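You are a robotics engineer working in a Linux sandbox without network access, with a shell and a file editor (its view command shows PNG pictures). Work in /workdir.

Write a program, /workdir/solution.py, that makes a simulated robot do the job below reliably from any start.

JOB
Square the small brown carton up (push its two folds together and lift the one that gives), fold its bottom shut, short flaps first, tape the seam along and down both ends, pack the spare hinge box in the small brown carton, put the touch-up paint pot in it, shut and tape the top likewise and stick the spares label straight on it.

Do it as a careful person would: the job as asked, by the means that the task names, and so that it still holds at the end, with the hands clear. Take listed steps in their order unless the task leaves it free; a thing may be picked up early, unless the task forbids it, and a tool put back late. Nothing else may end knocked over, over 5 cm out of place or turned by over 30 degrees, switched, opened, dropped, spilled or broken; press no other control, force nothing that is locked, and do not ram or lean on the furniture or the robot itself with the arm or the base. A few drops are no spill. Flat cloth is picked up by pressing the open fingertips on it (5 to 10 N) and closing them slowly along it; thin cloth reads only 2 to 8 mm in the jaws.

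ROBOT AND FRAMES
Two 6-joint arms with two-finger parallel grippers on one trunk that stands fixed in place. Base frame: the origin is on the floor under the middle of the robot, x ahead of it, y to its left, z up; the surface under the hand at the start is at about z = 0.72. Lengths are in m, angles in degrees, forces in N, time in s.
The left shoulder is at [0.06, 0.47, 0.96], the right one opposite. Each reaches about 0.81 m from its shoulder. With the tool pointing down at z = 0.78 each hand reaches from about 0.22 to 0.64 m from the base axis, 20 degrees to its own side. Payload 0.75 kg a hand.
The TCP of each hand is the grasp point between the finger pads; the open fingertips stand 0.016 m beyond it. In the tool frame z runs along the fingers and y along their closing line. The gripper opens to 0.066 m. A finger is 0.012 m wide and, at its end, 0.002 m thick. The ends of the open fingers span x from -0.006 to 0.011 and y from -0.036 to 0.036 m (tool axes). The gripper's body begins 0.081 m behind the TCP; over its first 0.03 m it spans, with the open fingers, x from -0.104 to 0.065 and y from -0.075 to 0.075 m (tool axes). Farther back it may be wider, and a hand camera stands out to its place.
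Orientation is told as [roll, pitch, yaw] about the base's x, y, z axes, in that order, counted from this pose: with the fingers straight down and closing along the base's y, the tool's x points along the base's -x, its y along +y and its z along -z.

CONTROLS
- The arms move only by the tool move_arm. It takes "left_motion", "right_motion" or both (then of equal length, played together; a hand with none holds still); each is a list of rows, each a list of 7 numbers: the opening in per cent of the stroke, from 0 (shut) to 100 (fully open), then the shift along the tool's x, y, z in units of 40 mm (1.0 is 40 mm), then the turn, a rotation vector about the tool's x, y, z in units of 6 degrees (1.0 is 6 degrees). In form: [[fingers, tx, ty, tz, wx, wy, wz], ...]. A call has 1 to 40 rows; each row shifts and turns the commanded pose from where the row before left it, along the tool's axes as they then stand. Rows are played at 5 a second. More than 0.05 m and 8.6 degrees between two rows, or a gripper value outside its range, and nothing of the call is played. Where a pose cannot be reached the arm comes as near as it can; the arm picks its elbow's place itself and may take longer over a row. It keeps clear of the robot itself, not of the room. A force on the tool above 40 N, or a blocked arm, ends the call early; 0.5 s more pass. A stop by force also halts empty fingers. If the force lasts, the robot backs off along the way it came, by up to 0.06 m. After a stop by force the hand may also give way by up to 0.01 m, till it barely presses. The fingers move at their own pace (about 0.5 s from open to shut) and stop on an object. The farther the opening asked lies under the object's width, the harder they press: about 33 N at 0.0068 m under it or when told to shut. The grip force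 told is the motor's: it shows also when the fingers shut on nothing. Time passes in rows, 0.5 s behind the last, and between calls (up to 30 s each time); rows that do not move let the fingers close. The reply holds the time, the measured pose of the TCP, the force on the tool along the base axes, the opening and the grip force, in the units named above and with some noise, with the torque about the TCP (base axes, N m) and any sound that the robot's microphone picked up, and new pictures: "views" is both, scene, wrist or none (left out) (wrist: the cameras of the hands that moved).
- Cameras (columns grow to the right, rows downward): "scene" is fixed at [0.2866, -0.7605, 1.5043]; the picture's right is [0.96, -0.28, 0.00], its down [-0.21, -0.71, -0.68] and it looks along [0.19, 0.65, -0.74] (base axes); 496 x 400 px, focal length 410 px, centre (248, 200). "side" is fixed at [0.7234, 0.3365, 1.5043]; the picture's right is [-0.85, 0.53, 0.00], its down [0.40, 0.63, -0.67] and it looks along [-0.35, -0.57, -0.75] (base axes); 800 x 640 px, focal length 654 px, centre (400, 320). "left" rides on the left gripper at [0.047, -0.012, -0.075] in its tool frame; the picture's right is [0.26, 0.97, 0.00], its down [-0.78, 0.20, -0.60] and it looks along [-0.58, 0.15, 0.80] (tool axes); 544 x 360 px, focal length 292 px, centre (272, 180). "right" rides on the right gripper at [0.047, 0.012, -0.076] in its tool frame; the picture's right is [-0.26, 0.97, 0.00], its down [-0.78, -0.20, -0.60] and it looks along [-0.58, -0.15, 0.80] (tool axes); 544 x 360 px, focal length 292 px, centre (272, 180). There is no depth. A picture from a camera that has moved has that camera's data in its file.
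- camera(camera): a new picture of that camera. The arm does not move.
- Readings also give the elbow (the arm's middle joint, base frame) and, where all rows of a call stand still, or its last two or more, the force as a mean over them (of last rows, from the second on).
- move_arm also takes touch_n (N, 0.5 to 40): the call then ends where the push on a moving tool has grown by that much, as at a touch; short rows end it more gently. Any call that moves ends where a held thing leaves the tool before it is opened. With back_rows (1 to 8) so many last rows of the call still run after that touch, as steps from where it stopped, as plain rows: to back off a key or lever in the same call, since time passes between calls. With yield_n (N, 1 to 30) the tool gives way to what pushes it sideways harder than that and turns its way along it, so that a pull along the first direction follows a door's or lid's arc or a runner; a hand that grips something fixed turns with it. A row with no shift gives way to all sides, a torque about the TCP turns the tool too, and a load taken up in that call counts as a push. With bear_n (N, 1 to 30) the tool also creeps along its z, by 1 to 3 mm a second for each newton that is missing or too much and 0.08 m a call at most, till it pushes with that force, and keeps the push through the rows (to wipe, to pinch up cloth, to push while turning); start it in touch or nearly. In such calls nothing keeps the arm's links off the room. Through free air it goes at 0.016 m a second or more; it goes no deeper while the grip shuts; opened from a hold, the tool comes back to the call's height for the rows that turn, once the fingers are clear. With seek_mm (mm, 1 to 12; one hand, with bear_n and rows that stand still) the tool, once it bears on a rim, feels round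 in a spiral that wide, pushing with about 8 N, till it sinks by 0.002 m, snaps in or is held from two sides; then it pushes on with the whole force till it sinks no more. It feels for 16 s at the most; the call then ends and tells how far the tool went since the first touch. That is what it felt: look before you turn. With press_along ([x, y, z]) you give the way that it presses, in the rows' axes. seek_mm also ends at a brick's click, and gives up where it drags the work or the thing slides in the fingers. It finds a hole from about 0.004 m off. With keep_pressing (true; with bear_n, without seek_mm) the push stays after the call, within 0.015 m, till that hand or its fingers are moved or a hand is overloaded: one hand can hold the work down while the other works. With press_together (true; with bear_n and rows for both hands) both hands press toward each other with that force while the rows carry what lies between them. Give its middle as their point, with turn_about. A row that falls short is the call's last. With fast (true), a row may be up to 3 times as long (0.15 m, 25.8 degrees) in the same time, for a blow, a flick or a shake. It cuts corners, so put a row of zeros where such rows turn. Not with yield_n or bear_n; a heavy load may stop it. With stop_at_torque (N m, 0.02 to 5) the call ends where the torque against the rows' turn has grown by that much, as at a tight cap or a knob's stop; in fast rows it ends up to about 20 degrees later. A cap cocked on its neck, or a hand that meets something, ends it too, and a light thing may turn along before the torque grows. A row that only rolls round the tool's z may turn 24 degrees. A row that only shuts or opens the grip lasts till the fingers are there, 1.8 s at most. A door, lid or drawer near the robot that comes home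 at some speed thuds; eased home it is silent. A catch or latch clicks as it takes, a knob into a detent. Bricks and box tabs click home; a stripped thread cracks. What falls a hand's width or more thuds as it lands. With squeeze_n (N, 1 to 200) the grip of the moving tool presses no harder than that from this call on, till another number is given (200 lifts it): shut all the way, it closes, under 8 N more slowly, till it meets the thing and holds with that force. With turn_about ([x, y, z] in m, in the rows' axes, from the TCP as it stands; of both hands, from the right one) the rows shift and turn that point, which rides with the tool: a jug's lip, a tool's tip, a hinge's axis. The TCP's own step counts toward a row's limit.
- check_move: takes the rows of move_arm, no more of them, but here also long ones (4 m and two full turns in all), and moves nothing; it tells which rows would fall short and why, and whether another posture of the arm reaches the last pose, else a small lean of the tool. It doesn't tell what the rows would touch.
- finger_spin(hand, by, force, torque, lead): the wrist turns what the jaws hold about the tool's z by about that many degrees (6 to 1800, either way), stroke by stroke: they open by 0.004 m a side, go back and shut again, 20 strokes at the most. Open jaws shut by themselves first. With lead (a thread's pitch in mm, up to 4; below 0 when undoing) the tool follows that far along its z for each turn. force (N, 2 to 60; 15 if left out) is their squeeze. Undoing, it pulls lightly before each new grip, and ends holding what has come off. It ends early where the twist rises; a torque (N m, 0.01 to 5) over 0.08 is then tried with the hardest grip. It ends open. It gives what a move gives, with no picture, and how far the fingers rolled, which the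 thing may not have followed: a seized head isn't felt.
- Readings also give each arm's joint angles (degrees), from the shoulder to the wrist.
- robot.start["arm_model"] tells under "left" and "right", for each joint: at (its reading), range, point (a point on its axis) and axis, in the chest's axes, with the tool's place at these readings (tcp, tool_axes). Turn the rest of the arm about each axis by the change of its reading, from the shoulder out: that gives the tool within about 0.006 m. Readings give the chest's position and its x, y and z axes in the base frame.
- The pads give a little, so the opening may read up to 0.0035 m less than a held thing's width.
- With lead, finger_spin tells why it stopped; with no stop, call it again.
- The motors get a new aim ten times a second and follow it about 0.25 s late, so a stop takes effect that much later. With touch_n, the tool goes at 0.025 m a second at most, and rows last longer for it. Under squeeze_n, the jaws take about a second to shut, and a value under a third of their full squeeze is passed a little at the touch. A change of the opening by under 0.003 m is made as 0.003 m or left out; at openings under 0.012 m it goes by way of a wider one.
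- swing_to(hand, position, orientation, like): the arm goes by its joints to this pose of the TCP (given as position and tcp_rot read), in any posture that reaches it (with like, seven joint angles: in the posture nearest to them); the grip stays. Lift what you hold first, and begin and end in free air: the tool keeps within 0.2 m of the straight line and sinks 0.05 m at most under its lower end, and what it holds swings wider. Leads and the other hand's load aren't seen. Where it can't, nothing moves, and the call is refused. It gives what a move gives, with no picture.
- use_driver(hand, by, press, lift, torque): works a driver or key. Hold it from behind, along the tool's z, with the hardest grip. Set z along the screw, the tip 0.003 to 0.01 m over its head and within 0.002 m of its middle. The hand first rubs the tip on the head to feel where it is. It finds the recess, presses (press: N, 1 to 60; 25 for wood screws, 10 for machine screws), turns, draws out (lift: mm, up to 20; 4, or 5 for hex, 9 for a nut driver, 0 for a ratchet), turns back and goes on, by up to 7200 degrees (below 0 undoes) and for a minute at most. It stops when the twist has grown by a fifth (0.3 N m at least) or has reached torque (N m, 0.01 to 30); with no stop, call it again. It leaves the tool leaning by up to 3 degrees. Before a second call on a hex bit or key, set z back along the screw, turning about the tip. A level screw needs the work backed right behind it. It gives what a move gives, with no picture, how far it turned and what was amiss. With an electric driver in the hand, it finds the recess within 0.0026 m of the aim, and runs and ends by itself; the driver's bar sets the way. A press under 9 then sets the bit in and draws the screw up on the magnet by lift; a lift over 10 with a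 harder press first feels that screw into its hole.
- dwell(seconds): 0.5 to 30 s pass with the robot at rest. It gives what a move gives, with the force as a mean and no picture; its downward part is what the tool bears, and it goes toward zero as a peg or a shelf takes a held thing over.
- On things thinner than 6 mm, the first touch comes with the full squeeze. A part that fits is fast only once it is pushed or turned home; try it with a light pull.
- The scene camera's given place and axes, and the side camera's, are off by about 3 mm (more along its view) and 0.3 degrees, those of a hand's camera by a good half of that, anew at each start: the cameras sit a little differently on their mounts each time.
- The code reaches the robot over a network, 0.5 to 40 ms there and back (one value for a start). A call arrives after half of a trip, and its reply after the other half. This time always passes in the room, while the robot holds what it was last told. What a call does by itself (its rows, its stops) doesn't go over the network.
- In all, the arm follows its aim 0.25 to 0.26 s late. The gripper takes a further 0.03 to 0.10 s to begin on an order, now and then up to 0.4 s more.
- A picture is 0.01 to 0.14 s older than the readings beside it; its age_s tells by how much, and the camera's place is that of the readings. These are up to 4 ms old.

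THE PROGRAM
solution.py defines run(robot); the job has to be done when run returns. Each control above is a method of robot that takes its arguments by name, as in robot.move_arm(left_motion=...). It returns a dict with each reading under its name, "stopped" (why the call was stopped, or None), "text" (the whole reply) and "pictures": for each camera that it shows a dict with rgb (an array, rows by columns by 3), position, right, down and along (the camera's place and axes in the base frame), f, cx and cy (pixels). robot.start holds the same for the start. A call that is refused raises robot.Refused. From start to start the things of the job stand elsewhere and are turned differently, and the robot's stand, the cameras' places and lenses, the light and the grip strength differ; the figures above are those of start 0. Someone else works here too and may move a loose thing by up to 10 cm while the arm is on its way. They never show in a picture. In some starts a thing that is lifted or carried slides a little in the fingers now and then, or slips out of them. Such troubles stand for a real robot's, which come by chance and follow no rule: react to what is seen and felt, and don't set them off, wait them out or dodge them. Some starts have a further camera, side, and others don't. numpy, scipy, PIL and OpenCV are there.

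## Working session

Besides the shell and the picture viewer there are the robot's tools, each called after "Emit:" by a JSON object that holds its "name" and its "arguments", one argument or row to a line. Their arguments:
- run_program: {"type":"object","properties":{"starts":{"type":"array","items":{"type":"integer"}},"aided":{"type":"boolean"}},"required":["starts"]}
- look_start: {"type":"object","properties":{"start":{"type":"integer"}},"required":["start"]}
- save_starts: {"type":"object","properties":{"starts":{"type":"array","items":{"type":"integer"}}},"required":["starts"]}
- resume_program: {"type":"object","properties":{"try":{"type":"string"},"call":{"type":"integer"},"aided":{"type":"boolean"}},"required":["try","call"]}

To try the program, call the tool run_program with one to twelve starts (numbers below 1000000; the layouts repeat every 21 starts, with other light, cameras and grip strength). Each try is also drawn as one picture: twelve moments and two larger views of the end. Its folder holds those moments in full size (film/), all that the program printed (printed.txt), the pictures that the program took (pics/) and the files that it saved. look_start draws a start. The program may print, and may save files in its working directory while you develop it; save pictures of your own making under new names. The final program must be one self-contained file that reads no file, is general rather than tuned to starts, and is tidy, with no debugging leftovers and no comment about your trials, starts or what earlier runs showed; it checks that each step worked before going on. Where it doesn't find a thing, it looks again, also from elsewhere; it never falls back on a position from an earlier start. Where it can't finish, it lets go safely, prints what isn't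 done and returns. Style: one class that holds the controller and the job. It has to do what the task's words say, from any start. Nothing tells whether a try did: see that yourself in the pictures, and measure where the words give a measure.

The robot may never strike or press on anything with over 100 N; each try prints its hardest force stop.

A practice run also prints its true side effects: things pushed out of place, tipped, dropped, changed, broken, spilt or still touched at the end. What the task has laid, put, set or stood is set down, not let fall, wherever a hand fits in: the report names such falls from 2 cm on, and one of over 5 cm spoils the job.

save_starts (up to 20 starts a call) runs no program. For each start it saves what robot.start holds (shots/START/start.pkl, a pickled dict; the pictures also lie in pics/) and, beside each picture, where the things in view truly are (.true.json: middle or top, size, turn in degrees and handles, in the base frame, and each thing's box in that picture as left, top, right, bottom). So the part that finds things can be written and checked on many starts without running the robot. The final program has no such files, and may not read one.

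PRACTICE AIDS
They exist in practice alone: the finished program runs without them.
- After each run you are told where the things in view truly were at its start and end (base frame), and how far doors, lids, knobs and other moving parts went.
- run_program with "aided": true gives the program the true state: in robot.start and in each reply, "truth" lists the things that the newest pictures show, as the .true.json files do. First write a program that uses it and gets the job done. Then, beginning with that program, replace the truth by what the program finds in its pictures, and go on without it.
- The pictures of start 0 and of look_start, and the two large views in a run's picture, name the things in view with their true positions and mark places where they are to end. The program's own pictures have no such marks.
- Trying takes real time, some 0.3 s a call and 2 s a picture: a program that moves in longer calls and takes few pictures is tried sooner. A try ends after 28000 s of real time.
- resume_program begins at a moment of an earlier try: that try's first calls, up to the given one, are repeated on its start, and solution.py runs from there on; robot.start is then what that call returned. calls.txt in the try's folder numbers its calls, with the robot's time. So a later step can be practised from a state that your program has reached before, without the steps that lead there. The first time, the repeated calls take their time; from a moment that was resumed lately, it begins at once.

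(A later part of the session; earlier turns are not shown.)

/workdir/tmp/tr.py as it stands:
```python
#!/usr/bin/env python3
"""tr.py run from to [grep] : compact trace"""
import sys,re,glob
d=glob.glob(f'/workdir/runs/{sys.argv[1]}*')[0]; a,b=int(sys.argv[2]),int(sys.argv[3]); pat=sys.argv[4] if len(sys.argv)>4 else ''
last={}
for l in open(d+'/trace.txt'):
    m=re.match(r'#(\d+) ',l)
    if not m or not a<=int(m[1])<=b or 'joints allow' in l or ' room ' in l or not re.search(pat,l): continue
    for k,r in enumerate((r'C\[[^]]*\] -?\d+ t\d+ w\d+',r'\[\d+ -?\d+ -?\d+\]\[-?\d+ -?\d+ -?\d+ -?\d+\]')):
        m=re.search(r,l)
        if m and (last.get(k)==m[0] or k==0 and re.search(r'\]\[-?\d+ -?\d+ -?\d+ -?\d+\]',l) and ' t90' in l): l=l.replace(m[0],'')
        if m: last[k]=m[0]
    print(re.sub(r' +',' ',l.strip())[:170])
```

Emit:
{"name": "run_program", "arguments": {
  "starts": [211,233,276,319,341,363,406,428],
  "aided": true
}}

```text
start 211: the program ran to its end; ended at 1215 s after 639 calls; force stops 0; side effects: none; picture: runs/088_start211/film.png
truly, at the start (base frame, m): small brown carton middle [0.402, 0.005, 0.722], turned -100.0 degrees; spare hinge box middle [0.399, -0.408, 0.741], turned -171.0 degrees; small brown carton inside top [0.358, 0.013, 0.808], turned -100.0 degrees; touch-up paint pot middle [0.533, -0.387, 0.748], turned -106.0 degrees; spares label middle [0.528, 0.165, 0.795], turned -92.0 degrees; small brown carton back top flap middle [0.464, -0.179, 0.732], turned to 0.0 degrees (shut 90.0, open 0.0); small brown carton back wall middle [0.371, -0.162, 0.732], turned to 178.0 degrees (shut 90.0, open 0.0); small brown carton back bottom flap middle [0.279, -0.145, 0.732], turned to 0.0 degrees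 (shut 90.0, open 0.0); small brown carton left bottom flap middle [0.32, 0.056, 0.729], turned to 0.0 degrees (shut 90.0, open 0.0); small brown carton front bottom flap middle [0.31, 0.022, 0.722], turned to 0.0 degrees (shut 90.0, open 0.0); carton leaflet middle [0.689, -0.128, 0.853], turned -88.0 degrees; small brown carton left wall middle [0.408, 0.04, 0.729], turned to 2.0 degrees (shut 90.0, open 0.0); red tape gun middle [0.428, -0.551, 0.749], turned 9.0 degrees; small brown carton front top flap middle [0.494, -0.012, 0.722], turned to 0.0 degrees (shut 90.0, open 0.0); small brown carton left top flap middle [0.497, 0.024, 0.729], turned to 0.0 degrees (shut 90.0, open 0.0); label feeder middle [0.554, 0.165, 0.757], turned -92.0 degrees
truly, at the end (base frame, m): small brown carton middle [0.336, -0.162, 0.772], turned 147.0 degrees; spare hinge box middle [0.358, -0.116, 0.744], turned 57.0 degrees; small brown carton inside top [0.383, -0.089, 0.728], turned 147.0 degrees; touch-up paint pot middle [0.401, -0.053, 0.751], turned -94.0 degrees; spares label middle [0.403, -0.055, 0.825], turned -121.0 degrees; small brown carton front top flap middle [0.359, -0.126, 0.823], turned to 90.2 degrees (shut 90.0, open 0.0); small brown carton left top flap middle [0.446, -0.131, 0.817], turned to 93.2 degrees (shut 90.0, open 0.0); red tape gun middle [0.43, -0.549, 0.749], turned 9.0 degrees
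truly, parts that move: small brown carton back top flap turns from 90 (shut) to 0 (open) degrees: 0 at the start, -1.4 to 90.4 on the way, 90.4 at the end; small brown carton back wall turns from 90 (shut) to 0 (open) degrees: 178 at the start, 45 to 178 on the way, 92.2 at the end; small brown carton back bottom flap turns from 90 (shut) to 0 (open) degrees: 0 at the start, -2.9 to 90.4 on the way, 90 at the end; small brown carton left bottom flap turns from 90 (shut) to 0 (open) degrees: 0 at the start, 0 to 159.9 on the way, 93 at the end; small brown carton front bottom flap turns from 90 (shut) to 0 (open) degrees: 0 at the start, -4.1 to 90.5 on the way, 90 at the end; small brown carton left wall turns from 90 (shut) to 0 (open) degrees: 2 at the start, 2 to 135 on the way, 87.8 at the end; small brown carton front top flap turns from 90 (shut) to 0 (open) degrees: 0 at the start, -0.6 to 90.4 on the way, 90.2 at the end; small brown carton left top flap turns from 90 (shut) to 0 (open) degrees: 0 at the start, 0 to 156.7 on the way, 93.2 at the end
#25 all [-2 1 0] box[1 1 0] feeder[0 2 0] gun[2 3 0] leaflet[2 3 0] pot[0 3 0]
#152 see square_up:1518 [357 -89 -6] 84 off [0 18 0] q [20 20 18] err [3 19 0] 91 []
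#184 see stand_up:1612 [359 -34 0] 92 off [24 -4 0] q [19 19 19] err [0 -2 0] 91 []
#291 gun in hand [-81 -25 -9] 50.9 true [-83 -26 -6] 50.7 roller err [-2 -3 3]
#529 gun in hand [-83 -26 -8] 50.7 true [-82 -26 -7] 50.9 roller err [1 1 1]
#633 label 0.1 0.21 [380 -88 -32][90 95 90 93] label[2 40 0] inhand[-185 83 230] y-121.0 t0
The carton is packed, taped and labelled.

start 233: the program ran to its end; ended at 1145 s after 624 calls; force stops 2, the hardest at 41 N; side effects: none; picture: runs/088_start233/film.png
truly, at the start (base frame, m): small brown carton middle [0.425, -0.112, 0.722], turned -84.0 degrees; spare hinge box middle [0.476, -0.432, 0.741], turned 1.0 degrees; small brown carton inside top [0.38, -0.116, 0.808], turned -84.0 degrees; touch-up paint pot middle [0.567, -0.426, 0.748], turned -100.0 degrees; spares label middle [0.535, 0.168, 0.795], turned -101.0 degrees; small brown carton back bottom flap middle [0.349, -0.291, 0.732], turned to 0.0 degrees (shut 90.0, open 0.0); small brown carton right bottom flap middle [0.357, -0.325, 0.725], turned to -0.0 degrees (shut 90.0, open 0.0); small brown carton back wall middle [0.442, -0.281, 0.732], turned to 178.0 degrees (shut 90.0, open 0.0); small brown carton left bottom flap middle [0.332, -0.086, 0.729], turned to 0.0 degrees (shut 90.0, open 0.0); small brown carton front bottom flap middle [0.331, -0.122, 0.722], turned to 0.0 degrees (shut 90.0, open 0.0); small brown carton left wall middle [0.421, -0.077, 0.729], turned to 2.0 degrees (shut 90.0, open 0.0); small brown carton back top flap middle [0.536, -0.271, 0.732], turned to 0.0 degrees (shut 90.0, open 0.0); small brown carton left top flap middle [0.511, -0.068, 0.729], turned to 0.0 degrees (shut 90.0, open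 0.0); small brown carton front top flap middle [0.518, -0.102, 0.722], turned to 0.0 degrees (shut 90.0, open 0.0); label feeder middle [0.56, 0.163, 0.757], turned -101.0 degrees
truly, at the end (base frame, m): small brown carton middle [0.329, -0.174, 0.772], turned 144.0 degrees; spare hinge box middle [0.359, -0.127, 0.744], turned -127.0 degrees; small brown carton inside top [0.38, -0.104, 0.728], turned 144.0 degrees; touch-up paint pot middle [0.4, -0.065, 0.751], turned -92.0 degrees; spares label middle [0.403, -0.071, 0.825], turned -127.0 degrees; small brown carton front top flap middle [0.355, -0.139, 0.823], turned to 90.2 degrees (shut 90.0, open 0.0); small brown carton left top flap middle [0.441, -0.15, 0.817], turned to 93.1 degrees (shut 90.0, open 0.0)
truly, parts that move: small brown carton back bottom flap turns from 90 (shut) to 0 (open) degrees: 0 at the start, -2.7 to 90.5 on the way, 90 at the end; small brown carton right bottom flap turns from 90 (shut) to 0 (open) degrees: -0 at the start, -0.3 to 160.7 on the way, 89.7 at the end; small brown carton back wall turns from 90 (shut) to 0 (open) degrees: 178 at the start, 45 to 178 on the way, 92.1 at the end; small brown carton left bottom flap turns from 90 (shut) to 0 (open) degrees: 0 at the start, 0 to 159.3 on the way, 90.1 at the end; small brown carton front bottom flap turns from 90 (shut) to 0 (open) degrees: 0 at the start, -0.4 to 90.5 on the way, 90 at the end; small brown carton left wall turns from 90 (shut) to 0 (open) degrees: 2 at the start, 2 to 135 on the way, 87.9 at the end; small brown carton back top flap turns from 90 (shut) to 0 (open) degrees: 0 at the start, -0.1 to 90.5 on the way, 90.4 at the end; small brown carton left top flap turns from 90 (shut) to 0 (open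) degrees: 0 at the start, -17.4 to 156.6 on the way, 93.1 at the end
#25 all [1 -1 0] box[0 0 -1] feeder[3 -1 -1] gun[1 1 0] leaflet[4 -2 0] pot[1 -1 0]
#201 gun in hand [-86 -25 -6] 53.3 true [-86 -27 -6] 51.8 roller err [0 1 -5]
#386 STOP fold_short_flaps:1702 stopped in row 7 (right hand): the force on the tool passed its limit at 41 N (the reading
Going on after a mishap: stopped in row 7 (right hand): the force on the tool passed its limit at 41 N (the readings are from after the stop); the commanded pose is now the measured one.
#386 RECOVER ['shut_and_tape:2003', 'shut_flaps:1772', 'fold_short_flaps:1702', 'move:1004', 'play:2358', 'play:987', 'take_stop:824'] C[339 -172 772] 147 t90 w88
#387 STOP stay:1010 stopped in row 2 (right hand): the held thing left the tool; the commanded pose is now the
#403 see recover:2253 [386 -94 -33] 88 off [5 -2 1] q [20 20] 0:0/35 1:3/13 2:3/35 3:-8/29 err [2 3 -1] 88 [1 95 0 -9]
#413 STOP fold_short_flaps:1699 stopped in row 15 (right hand): the force on the tool passed its limit at 40 N (the readin
Going on after a mishap: stopped in row 15 (right hand): the force on the tool passed its limit at 40 N (the readings are from after the stop); the commanded pose is now the measured one.
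#413 RECOVER ['shut_and_tape:2003', 'shut_flaps:1772', 'fold_short_flaps:1699', 'move:1004', 'play:2358', 'play:987', 'take_stop:824'] C[328 -178 772] 144 t90 w88
#429 see recover:2253 [372 -100 -36] 89 off [-14 -6 -3] q [20 20] 0:0/32 1:30/9 2:2/35 3:-3/31 err [2 2 0] 88 [1 95 0 -4]
#509 gun in hand [-89 -25 -5] 54.6 true [-89 -26 -4] 53.1 roller err [0 2 -5]
#618 label -1.1 0.37 [378 -102 -36][90 96 90 93] label[1 39 0] inhand[-184 60 235] y-127.0 t0
The carton is packed, taped and labelled.

start 276: the program ran to its end; ended at 1036 s after 556 calls; force stops 0; side effects: none; picture: runs/088_start276/film.png
truly, at the start (base frame, m): small brown carton middle [0.468, -0.068, 0.722], turned -88.0 degrees; spare hinge box middle [0.443, -0.416, 0.741], turned -30.0 degrees; small brown carton inside top [0.423, -0.069, 0.808], turned -88.0 degrees; touch-up paint pot middle [0.592, -0.429, 0.748], turned -98.0 degrees; spares label middle [0.524, 0.15, 0.795], turned -95.0 degrees; small brown carton back bottom flap middle [0.379, -0.24, 0.732], turned to 0.0 degrees (shut 90.0, open 0.0); small brown carton right bottom flap middle [0.384, -0.275, 0.725], turned to -0.0 degrees (shut 90.0, open 0.0); small brown carton left bottom flap middle [0.377, -0.035, 0.729], turned to 0.0 degrees (shut 90.0, open 0.0); small brown carton back wall middle [0.473, -0.237, 0.732], turned to 178.0 degrees (shut 90.0, open 0.0); small brown carton right wall middle [0.474, -0.273, 0.725], turned to 2.0 degrees (shut 90.0, open 0.0); small brown carton front bottom flap middle [0.374, -0.071, 0.722], turned to 0.0 degrees (shut 90.0, open 0.0); small brown carton left wall middle [0.467, -0.032, 0.729], turned to 2.0 degrees (shut 90.0, open 0.0);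 label feeder middle [0.55, 0.148, 0.757], turned -95.0 degrees; small brown carton back top flap middle [0.567, -0.234, 0.732], turned to 0.0 degrees (shut 90.0, open 0.0); small brown carton right top flap middle [0.564, -0.27, 0.725], turned to -0.0 degrees (shut 90.0, open 0.0); small brown carton left top flap middle [0.557, -0.03, 0.729], turned to 0.0 degrees (shut 90.0, open 0.0)
truly, at the end (base frame, m): small brown carton middle [0.342, -0.167, 0.772], turned 146.0 degrees; spare hinge box middle [0.365, -0.129, 0.744], turned -123.0 degrees; small brown carton inside top [0.39, -0.095, 0.728], turned 146.0 degrees; touch-up paint pot middle [0.412, -0.054, 0.751], turned -88.0 degrees; spares label middle [0.409, -0.054, 0.826], turned -125.0 degrees; small brown carton front top flap middle [0.366, -0.131, 0.823], turned to 90.2 degrees (shut 90.0, open 0.0); small brown carton left top flap middle [0.452, -0.138, 0.817], turned to 92.9 degrees (shut 90.0, open 0.0); red tape gun middle [0.44, -0.539, 0.749], turned 1.0 degrees
truly, parts that move: small brown carton back bottom flap turns from 90 (shut) to 0 (open) degrees: 0 at the start, -1.7 to 90.3 on the way, 90 at the end; small brown carton right bottom flap turns from 90 (shut) to 0 (open) degrees: -0 at the start, -0 to 156.4 on the way, 89.7 at the end; small brown carton left bottom flap turns from 90 (shut) to 0 (open) degrees: 0 at the start, -0.5 to 160.2 on the way, 92.9 at the end; small brown carton back wall turns from 90 (shut) to 0 (open) degrees: 178 at the start, 45 to 178 on the way, 92.2 at the end; small brown carton right wall turns from 90 (shut) to 0 (open) degrees: 2 at the start, 2 to 135 on the way, 87.8 at the end; small brown carton front bottom flap turns from 90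 (shut) to 0 (open) degrees: 0 at the start, -1.5 to 90.5 on the way, 90 at the end; small brown carton left wall turns from 90 (shut) to 0 (open) degrees: 2 at the start, 2 to 135 on the way, 87.8 at the end; small brown carton back top flap turns from 90 (shut) to 0 (open) degrees: 0 at the start, -1 to 90.4 on the way, 90.3 at the end
#25 all [1 -2 0] box[1 0 0] feeder[2 0 2] gun[2 0 -1] leaflet[2 -1 0] pot[1 -1 0]
#200 gun in hand [-83 -25 -8] 51.0 true [-83 -24 -8] 50.5 roller err [0 0 -2]
#438 gun in hand [-84 -25 -9] 50.6 true [-84 -24 -9] 50.0 roller err [0 2 -2]
#550 label -1.5 0.4 [387 -93 -33][90 93 90 93] label[-4 44 1] inhand[-166 70 239] y-125.0 t0
The carton is packed, taped and labelled.

start 319: the program ran to its end; ended at 1113 s after 589 calls; force stops 0; side effects: none; picture: runs/088_start319/film.png
truly, at the start (base frame, m): small brown carton middle [0.385, -0.038, 0.722], turned -92.0 degrees; spare hinge box middle [0.443, -0.416, 0.741], turned 110.0 degrees; small brown carton inside top [0.34, -0.036, 0.808], turned -92.0 degrees; touch-up paint pot middle [0.538, -0.431, 0.748], turned -97.0 degrees; spares label middle [0.533, 0.148, 0.795], turned -72.0 degrees; small brown carton back wall middle [0.378, -0.208, 0.732], turned to 178.0 degrees (shut 90.0, open 0.0); small brown carton back bottom flap middle [0.285, -0.204, 0.732], turned to 0.0 degrees (shut 90.0, open 0.0); small brown carton back top flap middle [0.472, -0.211, 0.732], turned to 0.0 degrees (shut 90.0, open 0.0); small brown carton left bottom flap middle [0.296, 0.001, 0.729], turned to 0.0 degrees (shut 90.0, open 0.0); small brown carton front bottom flap middle [0.291, -0.034, 0.722], turned to 0.0 degrees (shut 90.0, open 0.0); small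 brown carton left wall middle [0.386, -0.003, 0.729], turned to 2.0 degrees (shut 90.0, open 0.0); small brown carton front top flap middle [0.478, -0.041, 0.722], turned to 0.0 degrees (shut 90.0, open 0.0); small brown carton left top flap middle [0.476, -0.006, 0.729], turned to 0.0 degrees (shut 90.0, open 0.0); label feeder middle [0.558, 0.156, 0.757], turned -72.0 degrees; carton leaflet middle [0.739, -0.175, 0.853], turned -106.0 degrees
truly, at the end (base frame, m): small brown carton middle [0.335, -0.165, 0.772], turned 143.0 degrees; spare hinge box middle [0.364, -0.129, 0.744], turned 54.0 degrees; small brown carton inside top [0.387, -0.095, 0.728], turned 143.0 degrees; touch-up paint pot middle [0.411, -0.061, 0.751], turned -85.0 degrees; spares label middle [0.411, -0.064, 0.825], turned -125.0 degrees; small brown carton front top flap middle [0.361, -0.13, 0.823], turned to 90.2 degrees (shut 90.0, open 0.0); small brown carton left top flap middle [0.446, -0.142, 0.818], turned to 91.1 degrees (shut 90.0, open 0.0)
truly, parts that move: small brown carton back wall turns from 90 (shut) to 0 (open) degrees: 178 at the start, 45 to 178 on the way, 92.3 at the end; small brown carton back bottom flap turns from 90 (shut) to 0 (open) degrees: 0 at the start, -2.7 to 90.6 on the way, 90 at the end; small brown carton back top flap turns from 90 (shut) to 0 (open) degrees: 0 at the start, -1.2 to 90.4 on the way, 90.4 at the end; small brown carton left bottom flap turns from 90 (shut) to 0 (open) degrees: 0 at the start, 0 to 160 on the way, 92.3 at the end; small brown carton front bottom flap turns from 90 (shut) to 0 (open) degrees: 0 at the start, -1.6 to 90.6 on the way, 90 at the end; small brown carton left wall turns from 90 (shut) to 0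 (open) degrees: 2 at the start, 2 to 135 on the way, 87.7 at the end; small brown carton front top flap turns from 90 (shut) to 0 (open) degrees: 0 at the start, -1.1 to 90.4 on the way, 90.2 at the end; small brown carton left top flap turns from 90 (shut) to 0 (open) degrees: 0 at the start, -0.4 to 154.4 on the way, 91.1 at the end
#25 all [-1 0 0] box[3 1 1] feeder[0 4 2] gun[5 3 1] leaflet[2 5 1] pot[2 3 0]
#243 gun in hand [-83 -27 -6] 48.9 true [-83 -28 -6] 49.7 roller err [0 -1 3]
#476 gun in hand [-81 -27 -7] 43.0 true [-79 -27 -8] 43.6 roller err [2 -1 1]
#583 label 0.8 0.26 [384 -94 -36][90 96 90 91] label[4 40 0] inhand[-193 83 229] y-125.0 t0
The carton is packed, taped and labelled.

start 341: the program ran to its end; ended at 1020 s after 546 calls; force stops 0; side effects: none; picture: runs/088_start341/film.png
truly, at the start (base frame, m): small brown carton middle [0.46, -0.055, 0.722], turned -90.0 degrees; spare hinge box middle [0.439, -0.411, 0.741], turned 108.0 degrees; small brown carton inside top [0.415, -0.055, 0.808], turned -90.0 degrees; touch-up paint pot middle [0.59, -0.41, 0.748], turned -90.0 degrees; spares label middle [0.544, 0.16, 0.795], turned -90.0 degrees; small brown carton left bottom flap middle [0.37, -0.02, 0.729], turned to 0.0 degrees (shut 90.0, open 0.0); small brown carton back bottom flap middle [0.366, -0.225, 0.732], turned to 0.0 degrees (shut 90.0, open 0.0); small brown carton right bottom flap middle [0.37, -0.26, 0.725], turned to -0.0 degrees (shut 90.0, open 0.0); small brown carton back wall middle [0.46, -0.225, 0.732], turned to 178.0 degrees (shut 90.0, open 0.0); small brown carton front bottom flap middle [0.366, -0.055, 0.722], turned to 0.0 degrees (shut 90.0, open 0.0); small brown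 carton right wall middle [0.46, -0.26, 0.725], turned to 2.0 degrees (shut 90.0, open 0.0); small brown carton left wall middle [0.46, -0.02, 0.729], turned to 2.0 degrees (shut 90.0, open 0.0); small brown carton back top flap middle [0.554, -0.225, 0.732], turned to 0.0 degrees (shut 90.0, open 0.0); small brown carton right top flap middle [0.55, -0.26, 0.725], turned to -0.0 degrees (shut 90.0, open 0.0); label feeder middle [0.57, 0.16, 0.757], turned -90.0 degrees; small brown carton left top flap middle [0.55, -0.02, 0.729], turned to 0.0 degrees (shut 90.0, open 0.0)
truly, at the end (base frame, m): small brown carton middle [0.34, -0.166, 0.772], turned 146.0 degrees; spare hinge box middle [0.364, -0.124, 0.744], turned 57.0 degrees; small brown carton inside top [0.388, -0.094, 0.728], turned 146.0 degrees; touch-up paint pot middle [0.411, -0.055, 0.751], turned -79.0 degrees; spares label middle [0.41, -0.056, 0.825], turned -123.0 degrees; small brown carton front top flap middle [0.364, -0.13, 0.823], turned to 90.1 degrees (shut 90.0, open 0.0); small brown carton left top flap middle [0.45, -0.137, 0.819], turned to 90.0 degrees (shut 90.0, open 0.0)
truly, parts that move: small brown carton left bottom flap turns from 90 (shut) to 0 (open) degrees: 0 at the start, 0 to 159.7 on the way, 93.2 at the end; small brown carton back bottom flap turns from 90 (shut) to 0 (open) degrees: 0 at the start, -2 to 90.4 on the way, 90 at the end; small brown carton right bottom flap turns from 90 (shut) to 0 (open) degrees: -0 at the start, -0 to 158.9 on the way, 89.9 at the end; small brown carton back wall turns from 90 (shut) to 0 (open) degrees: 178 at the start, 45 to 178 on the way, 92.2 at the end; small brown carton front bottom flap turns from 90 (shut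) to 0 (open) degrees: 0 at the start, -1.7 to 90.5 on the way, 90 at the end; small brown carton right wall turns from 90 (shut) to 0 (open) degrees: 2 at the start, 2 to 135 on the way, 87.8 at the end; small brown carton left wall turns from 90 (shut) to 0 (open) degrees: 2 at the start, 2 to 135 on the way, 87.8 at the end; small brown carton back top flap turns from 90 (shut) to 0 (open) degrees: 0 at the start, -1.6 to 90.3 on the way, 90.3 at the end
#25 all [2 -1 0] box[3 1 -1] feeder[3 0 0] gun[2 4 0] leaflet[4 2 0] pot[2 1 0]
#201 gun in hand [-83 -25 -7] 51.4 true [-82 -24 -9] 51.0 roller err [1 2 -3]
#435 gun in hand [-83 -25 -6] 52.5 true [-81 -24 -8] 52.3 roller err [2 1 -3]
#540 label 0.6 0.36 [386 -92 -34][90 91 90 90] label[0 43 0] inhand[-172 79 234] y-123.0 t0
The carton is packed, taped and labelled.

start 363: the program ran to its end; ended at 1111 s after 595 calls; force stops 0; side effects: none; picture: runs/088_start363/film.png
truly, at the start (base frame, m): small brown carton middle [0.452, -0.046, 0.722], turned -85.0 degrees; spare hinge box middle [0.46, -0.405, 0.741], turned -77.0 degrees; small brown carton inside top [0.407, -0.05, 0.808], turned -85.0 degrees; touch-up paint pot middle [0.595, -0.399, 0.748], turned -89.0 degrees; spares label middle [0.578, 0.16, 0.795], turned -94.0 degrees; small brown carton back bottom flap middle [0.372, -0.223, 0.732], turned to 0.0 degrees (shut 90.0, open 0.0); small brown carton right bottom flap middle [0.379, -0.258, 0.725], turned to -0.0 degrees (shut 90.0, open 0.0); small brown carton back wall middle [0.466, -0.215, 0.732], turned to 178.0 degrees (shut 90.0, open 0.0); small brown carton right wall middle [0.469, -0.25, 0.725], turned to 2.0 degrees (shut 90.0, open 0.0);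 small brown carton left bottom flap middle [0.359, -0.018, 0.729], turned to 0.0 degrees (shut 90.0, open 0.0); small brown carton left wall middle [0.449, -0.011, 0.729], turned to 2.0 degrees (shut 90.0, open 0.0); small brown carton front bottom flap middle [0.358, -0.054, 0.722], turned to 0.0 degrees (shut 90.0, open 0.0); small brown carton right top flap middle [0.558, -0.243, 0.725], turned to -0.0 degrees (shut 90.0, open 0.0); small brown carton back top flap middle [0.559, -0.207, 0.732], turned to 0.0 degrees (shut 90.0, open 0.0); small brown carton left top flap middle [0.538, -0.003, 0.729], turned to 0.0 degrees (shut 90.0, open 0.0); small brown carton front top flap middle [0.545, -0.038, 0.722], turned to 0.0 degrees (shut 90.0, open 0.0)
truly, at the end (base frame, m): small brown carton middle [0.342, -0.164, 0.772], turned 146.0 degrees; spare hinge box middle [0.366, -0.125, 0.744], turned -123.0 degrees; small brown carton inside top [0.39, -0.091, 0.728], turned 146.0 degrees; touch-up paint pot middle [0.409, -0.054, 0.751], turned -74.0 degrees; spares label middle [0.413, -0.055, 0.825], turned -123.0 degrees; small brown carton front top flap middle [0.366, -0.128, 0.823], turned to 90.2 degrees (shut 90.0, open 0.0); small brown carton left top flap middle [0.452, -0.134, 0.819], turned to 90.8 degrees (shut 90.0, open 0.0)
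truly, parts that move: small brown carton back bottom flap turns from 90 (shut) to 0 (open) degrees: 0 at the start, -2.5 to 90.5 on the way, 90 at the end; small brown carton right bottom flap turns from 90 (shut) to 0 (open) degrees: -0 at the start, -0.2 to 159.7 on the way, 91 at the end; small brown carton back wall turns from 90 (shut) to 0 (open) degrees: 178 at the start, 45 to 178 on the way, 92.1 at the end; small brown carton right wall turns from 90 (shut) to 0 (open) degrees: 2 at the start, 2 to 135 on the way, 87.9 at the end; small brown carton left bottom flap turns from 90 (shut) to 0 (open) degrees: 0 at the start, 0 to 160.8 on the way, 91.6 at the end; small brown carton left wall turns from 90 (shut) to 0 (open) degrees: 2 at the start, 2 to 135 on the way, 87.9 at the end; small brown carton front bottom flap turns from 90 (shut) to 0 (open) degrees: 0 at the start, -2.7 to 90.4 on the way, 90 at the end; small brown carton right top flap turns from 90 (shut) to 0 (open) degrees: -0 at the start, -0 to 155 on the way, 93.1 at the end
#25 all [0 -4 0] box[0 -2 0] feeder[3 -3 1] gun[0 -1 0] leaflet[3 -4 0] pot[0 -3 0]
#229 gun in hand [-82 -26 -7] 52.0 true [-82 -26 -3] 52.0 roller err [0 2 4]
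Going on after a mishap: the fingers have missed the pot.
#352 RECOVER ['pack:2107', 'put_in:2129', 'grasp:2071'] C[359 -169 772] 176 t90 w88
#479 gun in hand [-82 -27 -7] 52.5 true [-82 -25 -3] 51.9 roller err [1 2 1]
#589 label 1.8 0.29 [387 -90 -34][90 93 90 91] label[2 43 0] inhand[-161 86 239] y-123.0 t0
The carton is packed, taped and labelled.

start 406: the program ran to its end; ended at 1092 s after 581 calls; force stops 0; side effects: none; picture: runs/088_start406/film.png
truly, at the start (base frame, m): small brown carton middle [0.362, -0.089, 0.722], turned -76.0 degrees; spare hinge box middle [0.392, -0.448, 0.741], turned 49.0 degrees; small brown carton inside top [0.319, -0.1, 0.808], turned -76.0 degrees; touch-up paint pot middle [0.536, -0.436, 0.748], turned -85.0 degrees; spares label middle [0.521, 0.103, 0.795], turned -86.0 degrees; small brown carton right bottom flap middle [0.325, -0.31, 0.725], turned to -0.0 degrees (shut 90.0, open 0.0); red tape gun middle [0.44, -0.59, 0.749], turned 1.0 degrees; small brown carton back bottom flap middle [0.312, -0.277, 0.732], turned to 0.0 degrees (shut 90.0, open 0.0); small brown carton right wall middle [0.412, -0.288, 0.725], turned to 2.0 degrees (shut 90.0, open 0.0); small brown carton left bottom flap middle [0.266, -0.077, 0.729], turned to 0.0 degrees (shut 90.0, open 0.0); small brown carton back wall middle [0.403, -0.254, 0.732], turned to 178.0 degrees (shut 90.0, open 0.0); small brown carton left wall middle [0.354, -0.055, 0.729], turned to 2.0 degrees (shut 90.0, open 0.0); small brown carton front bottom flap middle [0.271, -0.112, 0.722], turned to 0.0 degrees (shut 90.0, open 0.0); small brown carton right top flap middle [0.499, -0.266, 0.725], turned to -0.0 degrees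 (shut 90.0, open 0.0); small brown carton left top flap middle [0.441, -0.033, 0.729], turned to 0.0 degrees (shut 90.0, open 0.0); small brown carton back top flap middle [0.494, -0.231, 0.732], turned to 0.0 degrees (shut 90.0, open 0.0)
truly, at the end (base frame, m): small brown carton middle [0.339, -0.167, 0.772], turned 145.0 degrees; spare hinge box middle [0.366, -0.126, 0.744], turned 55.0 degrees; small brown carton inside top [0.388, -0.095, 0.728], turned 145.0 degrees; touch-up paint pot middle [0.411, -0.061, 0.751], turned -78.0 degrees; spares label middle [0.411, -0.059, 0.825], turned -125.0 degrees; small brown carton front top flap middle [0.364, -0.131, 0.823], turned to 90.2 degrees (shut 90.0, open 0.0); small brown carton left top flap middle [0.45, -0.14, 0.818], turned to 91.5 degrees (shut 90.0, open 0.0)
truly, parts that move: small brown carton right bottom flap turns from 90 (shut) to 0 (open) degrees: -0 at the start, -0.1 to 157 on the way, 89.8 at the end; small brown carton back bottom flap turns from 90 (shut) to 0 (open) degrees: 0 at the start, -1.6 to 90.4 on the way, 90 at the end; small brown carton right wall turns from 90 (shut) to 0 (open) degrees: 2 at the start, 2 to 135 on the way, 87.8 at the end; small brown carton left bottom flap turns from 90 (shut) to 0 (open) degrees: 0 at the start, -0.1 to 159.4 on the way, 91.2 at the end; small brown carton back wall turns from 90 (shut) to 0 (open) degrees: 178 at the start, 45 to 178 on the way, 92.2 at the end; small brown carton left wall turns from 90 (shut) to 0 (open) degrees: 2 at the start, 2 to 135 on the way, 87.8 at the end; small brown carton front bottom flap turns from 90 (shut) to 0 (open) degrees: 0 at the start, -2.1 to 90.4 on the way, 90 at the end; small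 brown carton right top flap turns from 90 (shut) to 0 (open) degrees: -0 at the start, -0 to 156.6 on the way, 91.3 at the end
#25 all [1 -3 0] box[-3 -2 1] feeder[3 -3 0] gun[-2 0 -1] leaflet[0 -3 0] pot[-3 -2 0]
#225 gun in hand [-83 -27 -7] 51.7 true [-83 -26 -3] 51.5 roller err [-1 -1 3]
#466 gun in hand [-82 -27 -6] 51.9 true [-82 -26 -3] 52.2 roller err [0 0 4]
#575 label 1.0 0.38 [385 -94 -35][90 91 90 92] label[1 43 0] inhand[-166 91 236] y-125.0 t0
The carton is packed, taped and labelled.

start 428: the program ran to its end; ended at 1010 s after 547 calls; force stops 0; side effects: none; picture: runs/088_start428/film.png
truly, at the start (base frame, m): spare hinge box middle [0.426, -0.416, 0.741], turned 162.0 degrees; small brown carton inside top [0.415, -0.055, 0.808], turned -90.0 degrees; touch-up paint pot middle [0.59, -0.41, 0.748], turned -90.0 degrees; spares label middle [0.544, 0.16, 0.795], turned -90.0 degrees; small brown carton left bottom flap middle [0.37, -0.02, 0.729], turned to 0.0 degrees (shut 90.0, open 0.0); small brown carton front bottom flap middle [0.366, -0.055, 0.722], turned to 0.0 degrees (shut 90.0, open 0.0); small brown carton left wall middle [0.46, -0.02, 0.729], turned to 2.0 degrees (shut 90.0, open 0.0); small brown carton back bottom flap middle [0.366, -0.225, 0.732], turned to 0.0 degrees (shut 90.0, open 0.0); small brown carton right bottom flap middle [0.37, -0.26, 0.725], turned to -0.0 degrees (shut 90.0, open 0.0); small brown carton back wall middle [0.46, -0.225, 0.732], turned to 178.0 degrees (shut 90.0, open 0.0); small brown carton right wall middle [0.46, -0.26, 0.725], turned to 2.0 degrees (shut 90.0, open 0.0); label feeder middle [0.57, 0.16, 0.757], turned -90.0 degrees; small brown carton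 left top flap middle [0.55, -0.02, 0.729], turned to 0.0 degrees (shut 90.0, open 0.0); small brown carton front top flap middle [0.554, -0.055, 0.722], turned to 0.0 degrees (shut 90.0, open 0.0); small brown carton back top flap middle [0.554, -0.225, 0.732], turned to 0.0 degrees (shut 90.0, open 0.0); small brown carton right top flap middle [0.55, -0.26, 0.725], turned to -0.0 degrees (shut 90.0, open 0.0)
truly, at the end (base frame, m): small brown carton middle [0.34, -0.173, 0.772], turned 147.0 degrees; spare hinge box middle [0.362, -0.134, 0.744], turned 57.0 degrees; small brown carton inside top [0.387, -0.1, 0.728], turned 147.0 degrees; touch-up paint pot middle [0.411, -0.059, 0.751], turned -78.0 degrees; spares label middle [0.41, -0.064, 0.825], turned -123.0 degrees; small brown carton front top flap middle [0.363, -0.137, 0.823], turned to 90.2 degrees (shut 90.0, open 0.0); small brown carton left top flap middle [0.451, -0.143, 0.818], turned to 91.2 degrees (shut 90.0, open 0.0)
truly, parts that move: small brown carton left bottom flap turns from 90 (shut) to 0 (open) degrees: 0 at the start, 0 to 160.4 on the way, 93.6 at the end; small brown carton front bottom flap turns from 90 (shut) to 0 (open) degrees: 0 at the start, -0.7 to 90.6 on the way, 90 at the end; small brown carton left wall turns from 90 (shut) to 0 (open) degrees: 2 at the start, 2 to 135 on the way, 88.7 at the end; small brown carton back bottom flap turns from 90 (shut) to 0 (open) degrees: 0 at the start, -1.6 to 90.6 on the way, 90 at the end; small brown carton right bottom flap turns from 90 (shut) to 0 (open) degrees: -0 at the start, -0 to 157.8 on the way, 89.7 at the end; small brown carton back wall turns from 90 (shut) to 0 (open) degrees: 178 at the start, 45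 to 178 on the way, 91.3 at the end; small brown carton right wall turns from 90 (shut) to 0 (open) degrees: 2 at the start, 2 to 135 on the way, 88.7 at the end; small brown carton left top flap turns from 90 (shut) to 0 (open) degrees: 0 at the start, 0 to 154 on the way, 91.2 at the end
#25 all [3 3 1] box[7 4 0] feeder[2 4 0] gun[8 6 -1] leaflet[7 7 0] pot[6 6 0]
#200 gun in hand [-86 -25 -11] 49.2 true [-85 -24 -17] 49.5 roller err [1 0 -5]
#434 gun in hand [-84 -25 -10] 49.7 true [-83 -24 -16] 50.4 roller err [1 -2 -4]
#541 label 0.5 0.35 [385 -99 -33][90 92 90 91] label[2 43 0] inhand[-187 77 230] y-123.0 t0
The carton is packed, taped and labelled.
```

```bash
cd /workdir; sed -n '1696,1703p' solution.py; python3 tmp/tr.py 088_start233 376 390 | cut -c1-200;  python3 tmp/tr.py 088_start233 404 445 | cut -c1-200
```

```text
            if hand == 'right':
                self.fingers(right=OPEN)
                self.move(0.8, right=[over, poses(hand)[0]])
            self.move(0.6, **{hand: poses(hand)[1:-1]})
            self.move(0.4, **{hand: poses(hand)[-1]})
            pinch = astride(hand, END - gap / 2, -0.052)
            if not self.move(0.06, **{hand: pinch}, grip={hand: OPEN * gap / 0.066}, gradually=True, rest=3):
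                self.move(0.2, **{hand: pinch}, rest=2)
#376 fold_short_flaps:1693 R[1 0 -1][2 2 2] [379 -94 -34][1 0 0 0]
#377 fold_short_flaps:1694 R[0 1 -2][-4 -3 4]
#378 fold_short_flaps:1699 L[-3 -2 5][-6 9 5] [380 -98 -33][1 83 0 0]
#379 fold_short_flaps:1700 L[0 -3 7][-1 0 8] [380 -98 -33][1 130 0 0]
#380 STOP fold_short_flaps:1702 stopped in row 8 (left hand): the held thing left the tool; the commanded pose is now the
#380 fold_short_flaps:1702 L[2 -3 8][2 -3 0] [381 -98 -33][1 155 0 0]
#381 fold_short_flaps:1703 L[2 -3 8][3 -6 7]
#382 fold_short_flaps:1697 R[0 1 0][5 4 0] [381 -98 -33][1 156 0 0]
#383 STOP fold_short_flaps:1698 stopped in row 4 (left hand): the held thing left the tool; the commanded pose is now the
#383 fold_short_flaps:1698 R[-32 42 -5][2 0 2] [381 -99 -33][1 156 0 0]
#384 fold_short_flaps:1699 R[4 2 10][1 2 3] [382 -99 -33][1 156 0 -1]
#385 fold_short_flaps:1700 R[31 -8 47][-4 -11 33] [382 -99 -33][1 156 0 -17]
#386 STOP fold_short_flaps:1702 stopped in row 7 (right hand): the force on the tool passed its limit at 41 N (the reading
#386 fold_short_flaps:1702 R[29 -2 51][-5 -2 9] [384 -97 -33][1 157 0 -16]
#386 RECOVER ['shut_and_tape:2003', 'shut_flaps:1772', 'fold_short_flaps:1702', 'move:1004', 'play:2358', 'play:987', 'take_stop:824']
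#387 STOP stay:1010 stopped in row 2 (right hand): the held thing left the tool; the commanded pose is now the
#387 stay:1010 L[0 0 0][2 -4 -1] [384 -98 -33][1 157 0 -14]
#388 back_off:2240 L[0 0 0][2 -3 1] [384 -98 -33][1 137 0 -14]
#389 back_off:2244 L[1 -3 8][1 -1 -5] [384 -98 -33][1 95 0 -14]
#390 back_off:2244 L[0 -2 8][1 -1 -5]
#404 fold_short_flaps:1691 L[1 1 0][1 0 4] [384 -98 -33][1 95 0 -9]
#405 fold_short_flaps:1691 R[1 -1 -1][-9 -7 -2]
#406 fold_short_flaps:1693 R[-1 0 -1][2 2 3]
#407 fold_short_flaps:1694 R[-1 -1 -3][-5 -4 3] [383 -96 -33][1 95 0 -2]
#408 fold_short_flaps:1699 L[0 0 1][-6 11 1] [383 -96 -33][1 95 0 -1]
#409 fold_short_flaps:1700 L[0 -4 7][2 -3 7] [383 -96 -33][1 128 0 -1]
#410 fold_short_flaps:1702 L[2 -4 8][5 -7 4] [386 -100 -34][3 156 0 0]
#411 STOP fold_short_flaps:1697 stopped in row 1 (left hand): the held thing left the tool; the commanded pose is now the
#411 fold_short_flaps:1697 R[0 -1 -3][5 4 -1] [385 -104 -36][3 157 0 -6]
#412 fold_short_flaps:1698 R[2 1 8][10 5 -2]
#413 STOP fold_short_flaps:1699 stopped in row 15 (right hand): the force on the tool passed its limit at 40 N (the readin
#413 fold_short_flaps:1699 R[56 -42 57][-2 -2 0] [376 -106 -36][1 157 0 1]
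#413 RECOVER ['shut_and_tape:2003', 'shut_flaps:1772', 'fold_short_flaps:1699', 'move:1004', 'play:2358', 'play:987', 'take_stop:824']
#414 stay:1010 L[-1 -1 1][2 -5 -5] [376 -106 -35][1 157 0 1]
#415 back_off:2240 L[2 -3 5][0 2 -3] [376 -106 -35][1 133 0 1]
#416 back_off:2244 L[1 -3 7][1 -2 -4] [371 -102 -36][1 96 0 -3]
#417 back_off:2244 L[0 -2 8][0 -1 -6] [371 -102 -36][1 95 0 -3]
#418 back_off:2244 L[0 0 9][-4 8 -4]
#419 stay:1010 R[2 1 3][-3 -2 -5]
#420 back_off:2240 R[2 1 3][-2 -2 -5]
#421 back_off:2244 R[1 4 9][0 0 -5] [371 -102 -36][1 95 0 -4]
#422 back_off:2244 R[0 3 9][1 0 -4]
#423 recover:2253 L[-4 3 8][4 -6 1]
#425 recover:2253 R[-1 -1 7][6 4 4]
#429 see recover:2253 [372 -100 -36] 89 off [-14 -6 -3] q [20 20] 0:0/32 1:30/9 2:2/35 3:-3/31 err [2 2 0] 88 [1 95 0 -4]
#430 fold_short_flaps:1691 L[2 0 -1][1 -1 3]
#431 fold_short_flaps:1691 R[0 -1 0][-8 -7 0]
#432 fold_short_flaps:1693 R[0 -1 -1][1 1 4]
#433 fold_short_flaps:1694 R[0 -1 -2][-3 -3 4] [370 -101 -36][1 95 0 -1]
#434 fold_short_flaps:1699 L[0 0 0][-6 10 1]
#435 fold_short_flaps:1700 L[0 -3 7][1 1 8] [370 -101 -36][1 129 0 -1]
#436 STOP fold_short_flaps:1702 stopped in row 8 (left hand): the held thing left the tool; the commanded pose is now the
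#436 fold_short_flaps:1702 L[0 -4 8][2 -4 1] [373 -104 -36][1 155 0 0]
#437 fold_short_flaps:1703 L[1 -3 8][-3 4 4] [373 -104 -36][1 156 0 0]
#438 fold_short_flaps:1697 R[0 0 0][-3 -2 -1] [373 -104 -36][1 156 0 -4]
#439 fold_short_flaps:1698 R[2 0 9][9 5 -1]
#440 fold_short_flaps:1699 R[7 -2 12][0 -3 6] [373 -104 -36][1 156 0 77]
#441 fold_short_flaps:1700 R[5 3 11][2 2 5] [373 -104 -36][1 156 0 127]
#442 STOP fold_short_flaps:1702 stopped in row 9 (right hand): the held thing left the tool; the commanded pose is now the
#442 fold_short_flaps:1702 R[6 2 10][-2 -3 -1] [372 -104 -36][1 156 0 156]
#443 fold_short_flaps:1703 R[6 2 10][4 3 6]
#445 fold_short_flaps:1705 L[3 -6 14][-6 10 4] R[3 3 7][6 5 0] [372 -104 -36][1 127 0 133]
```

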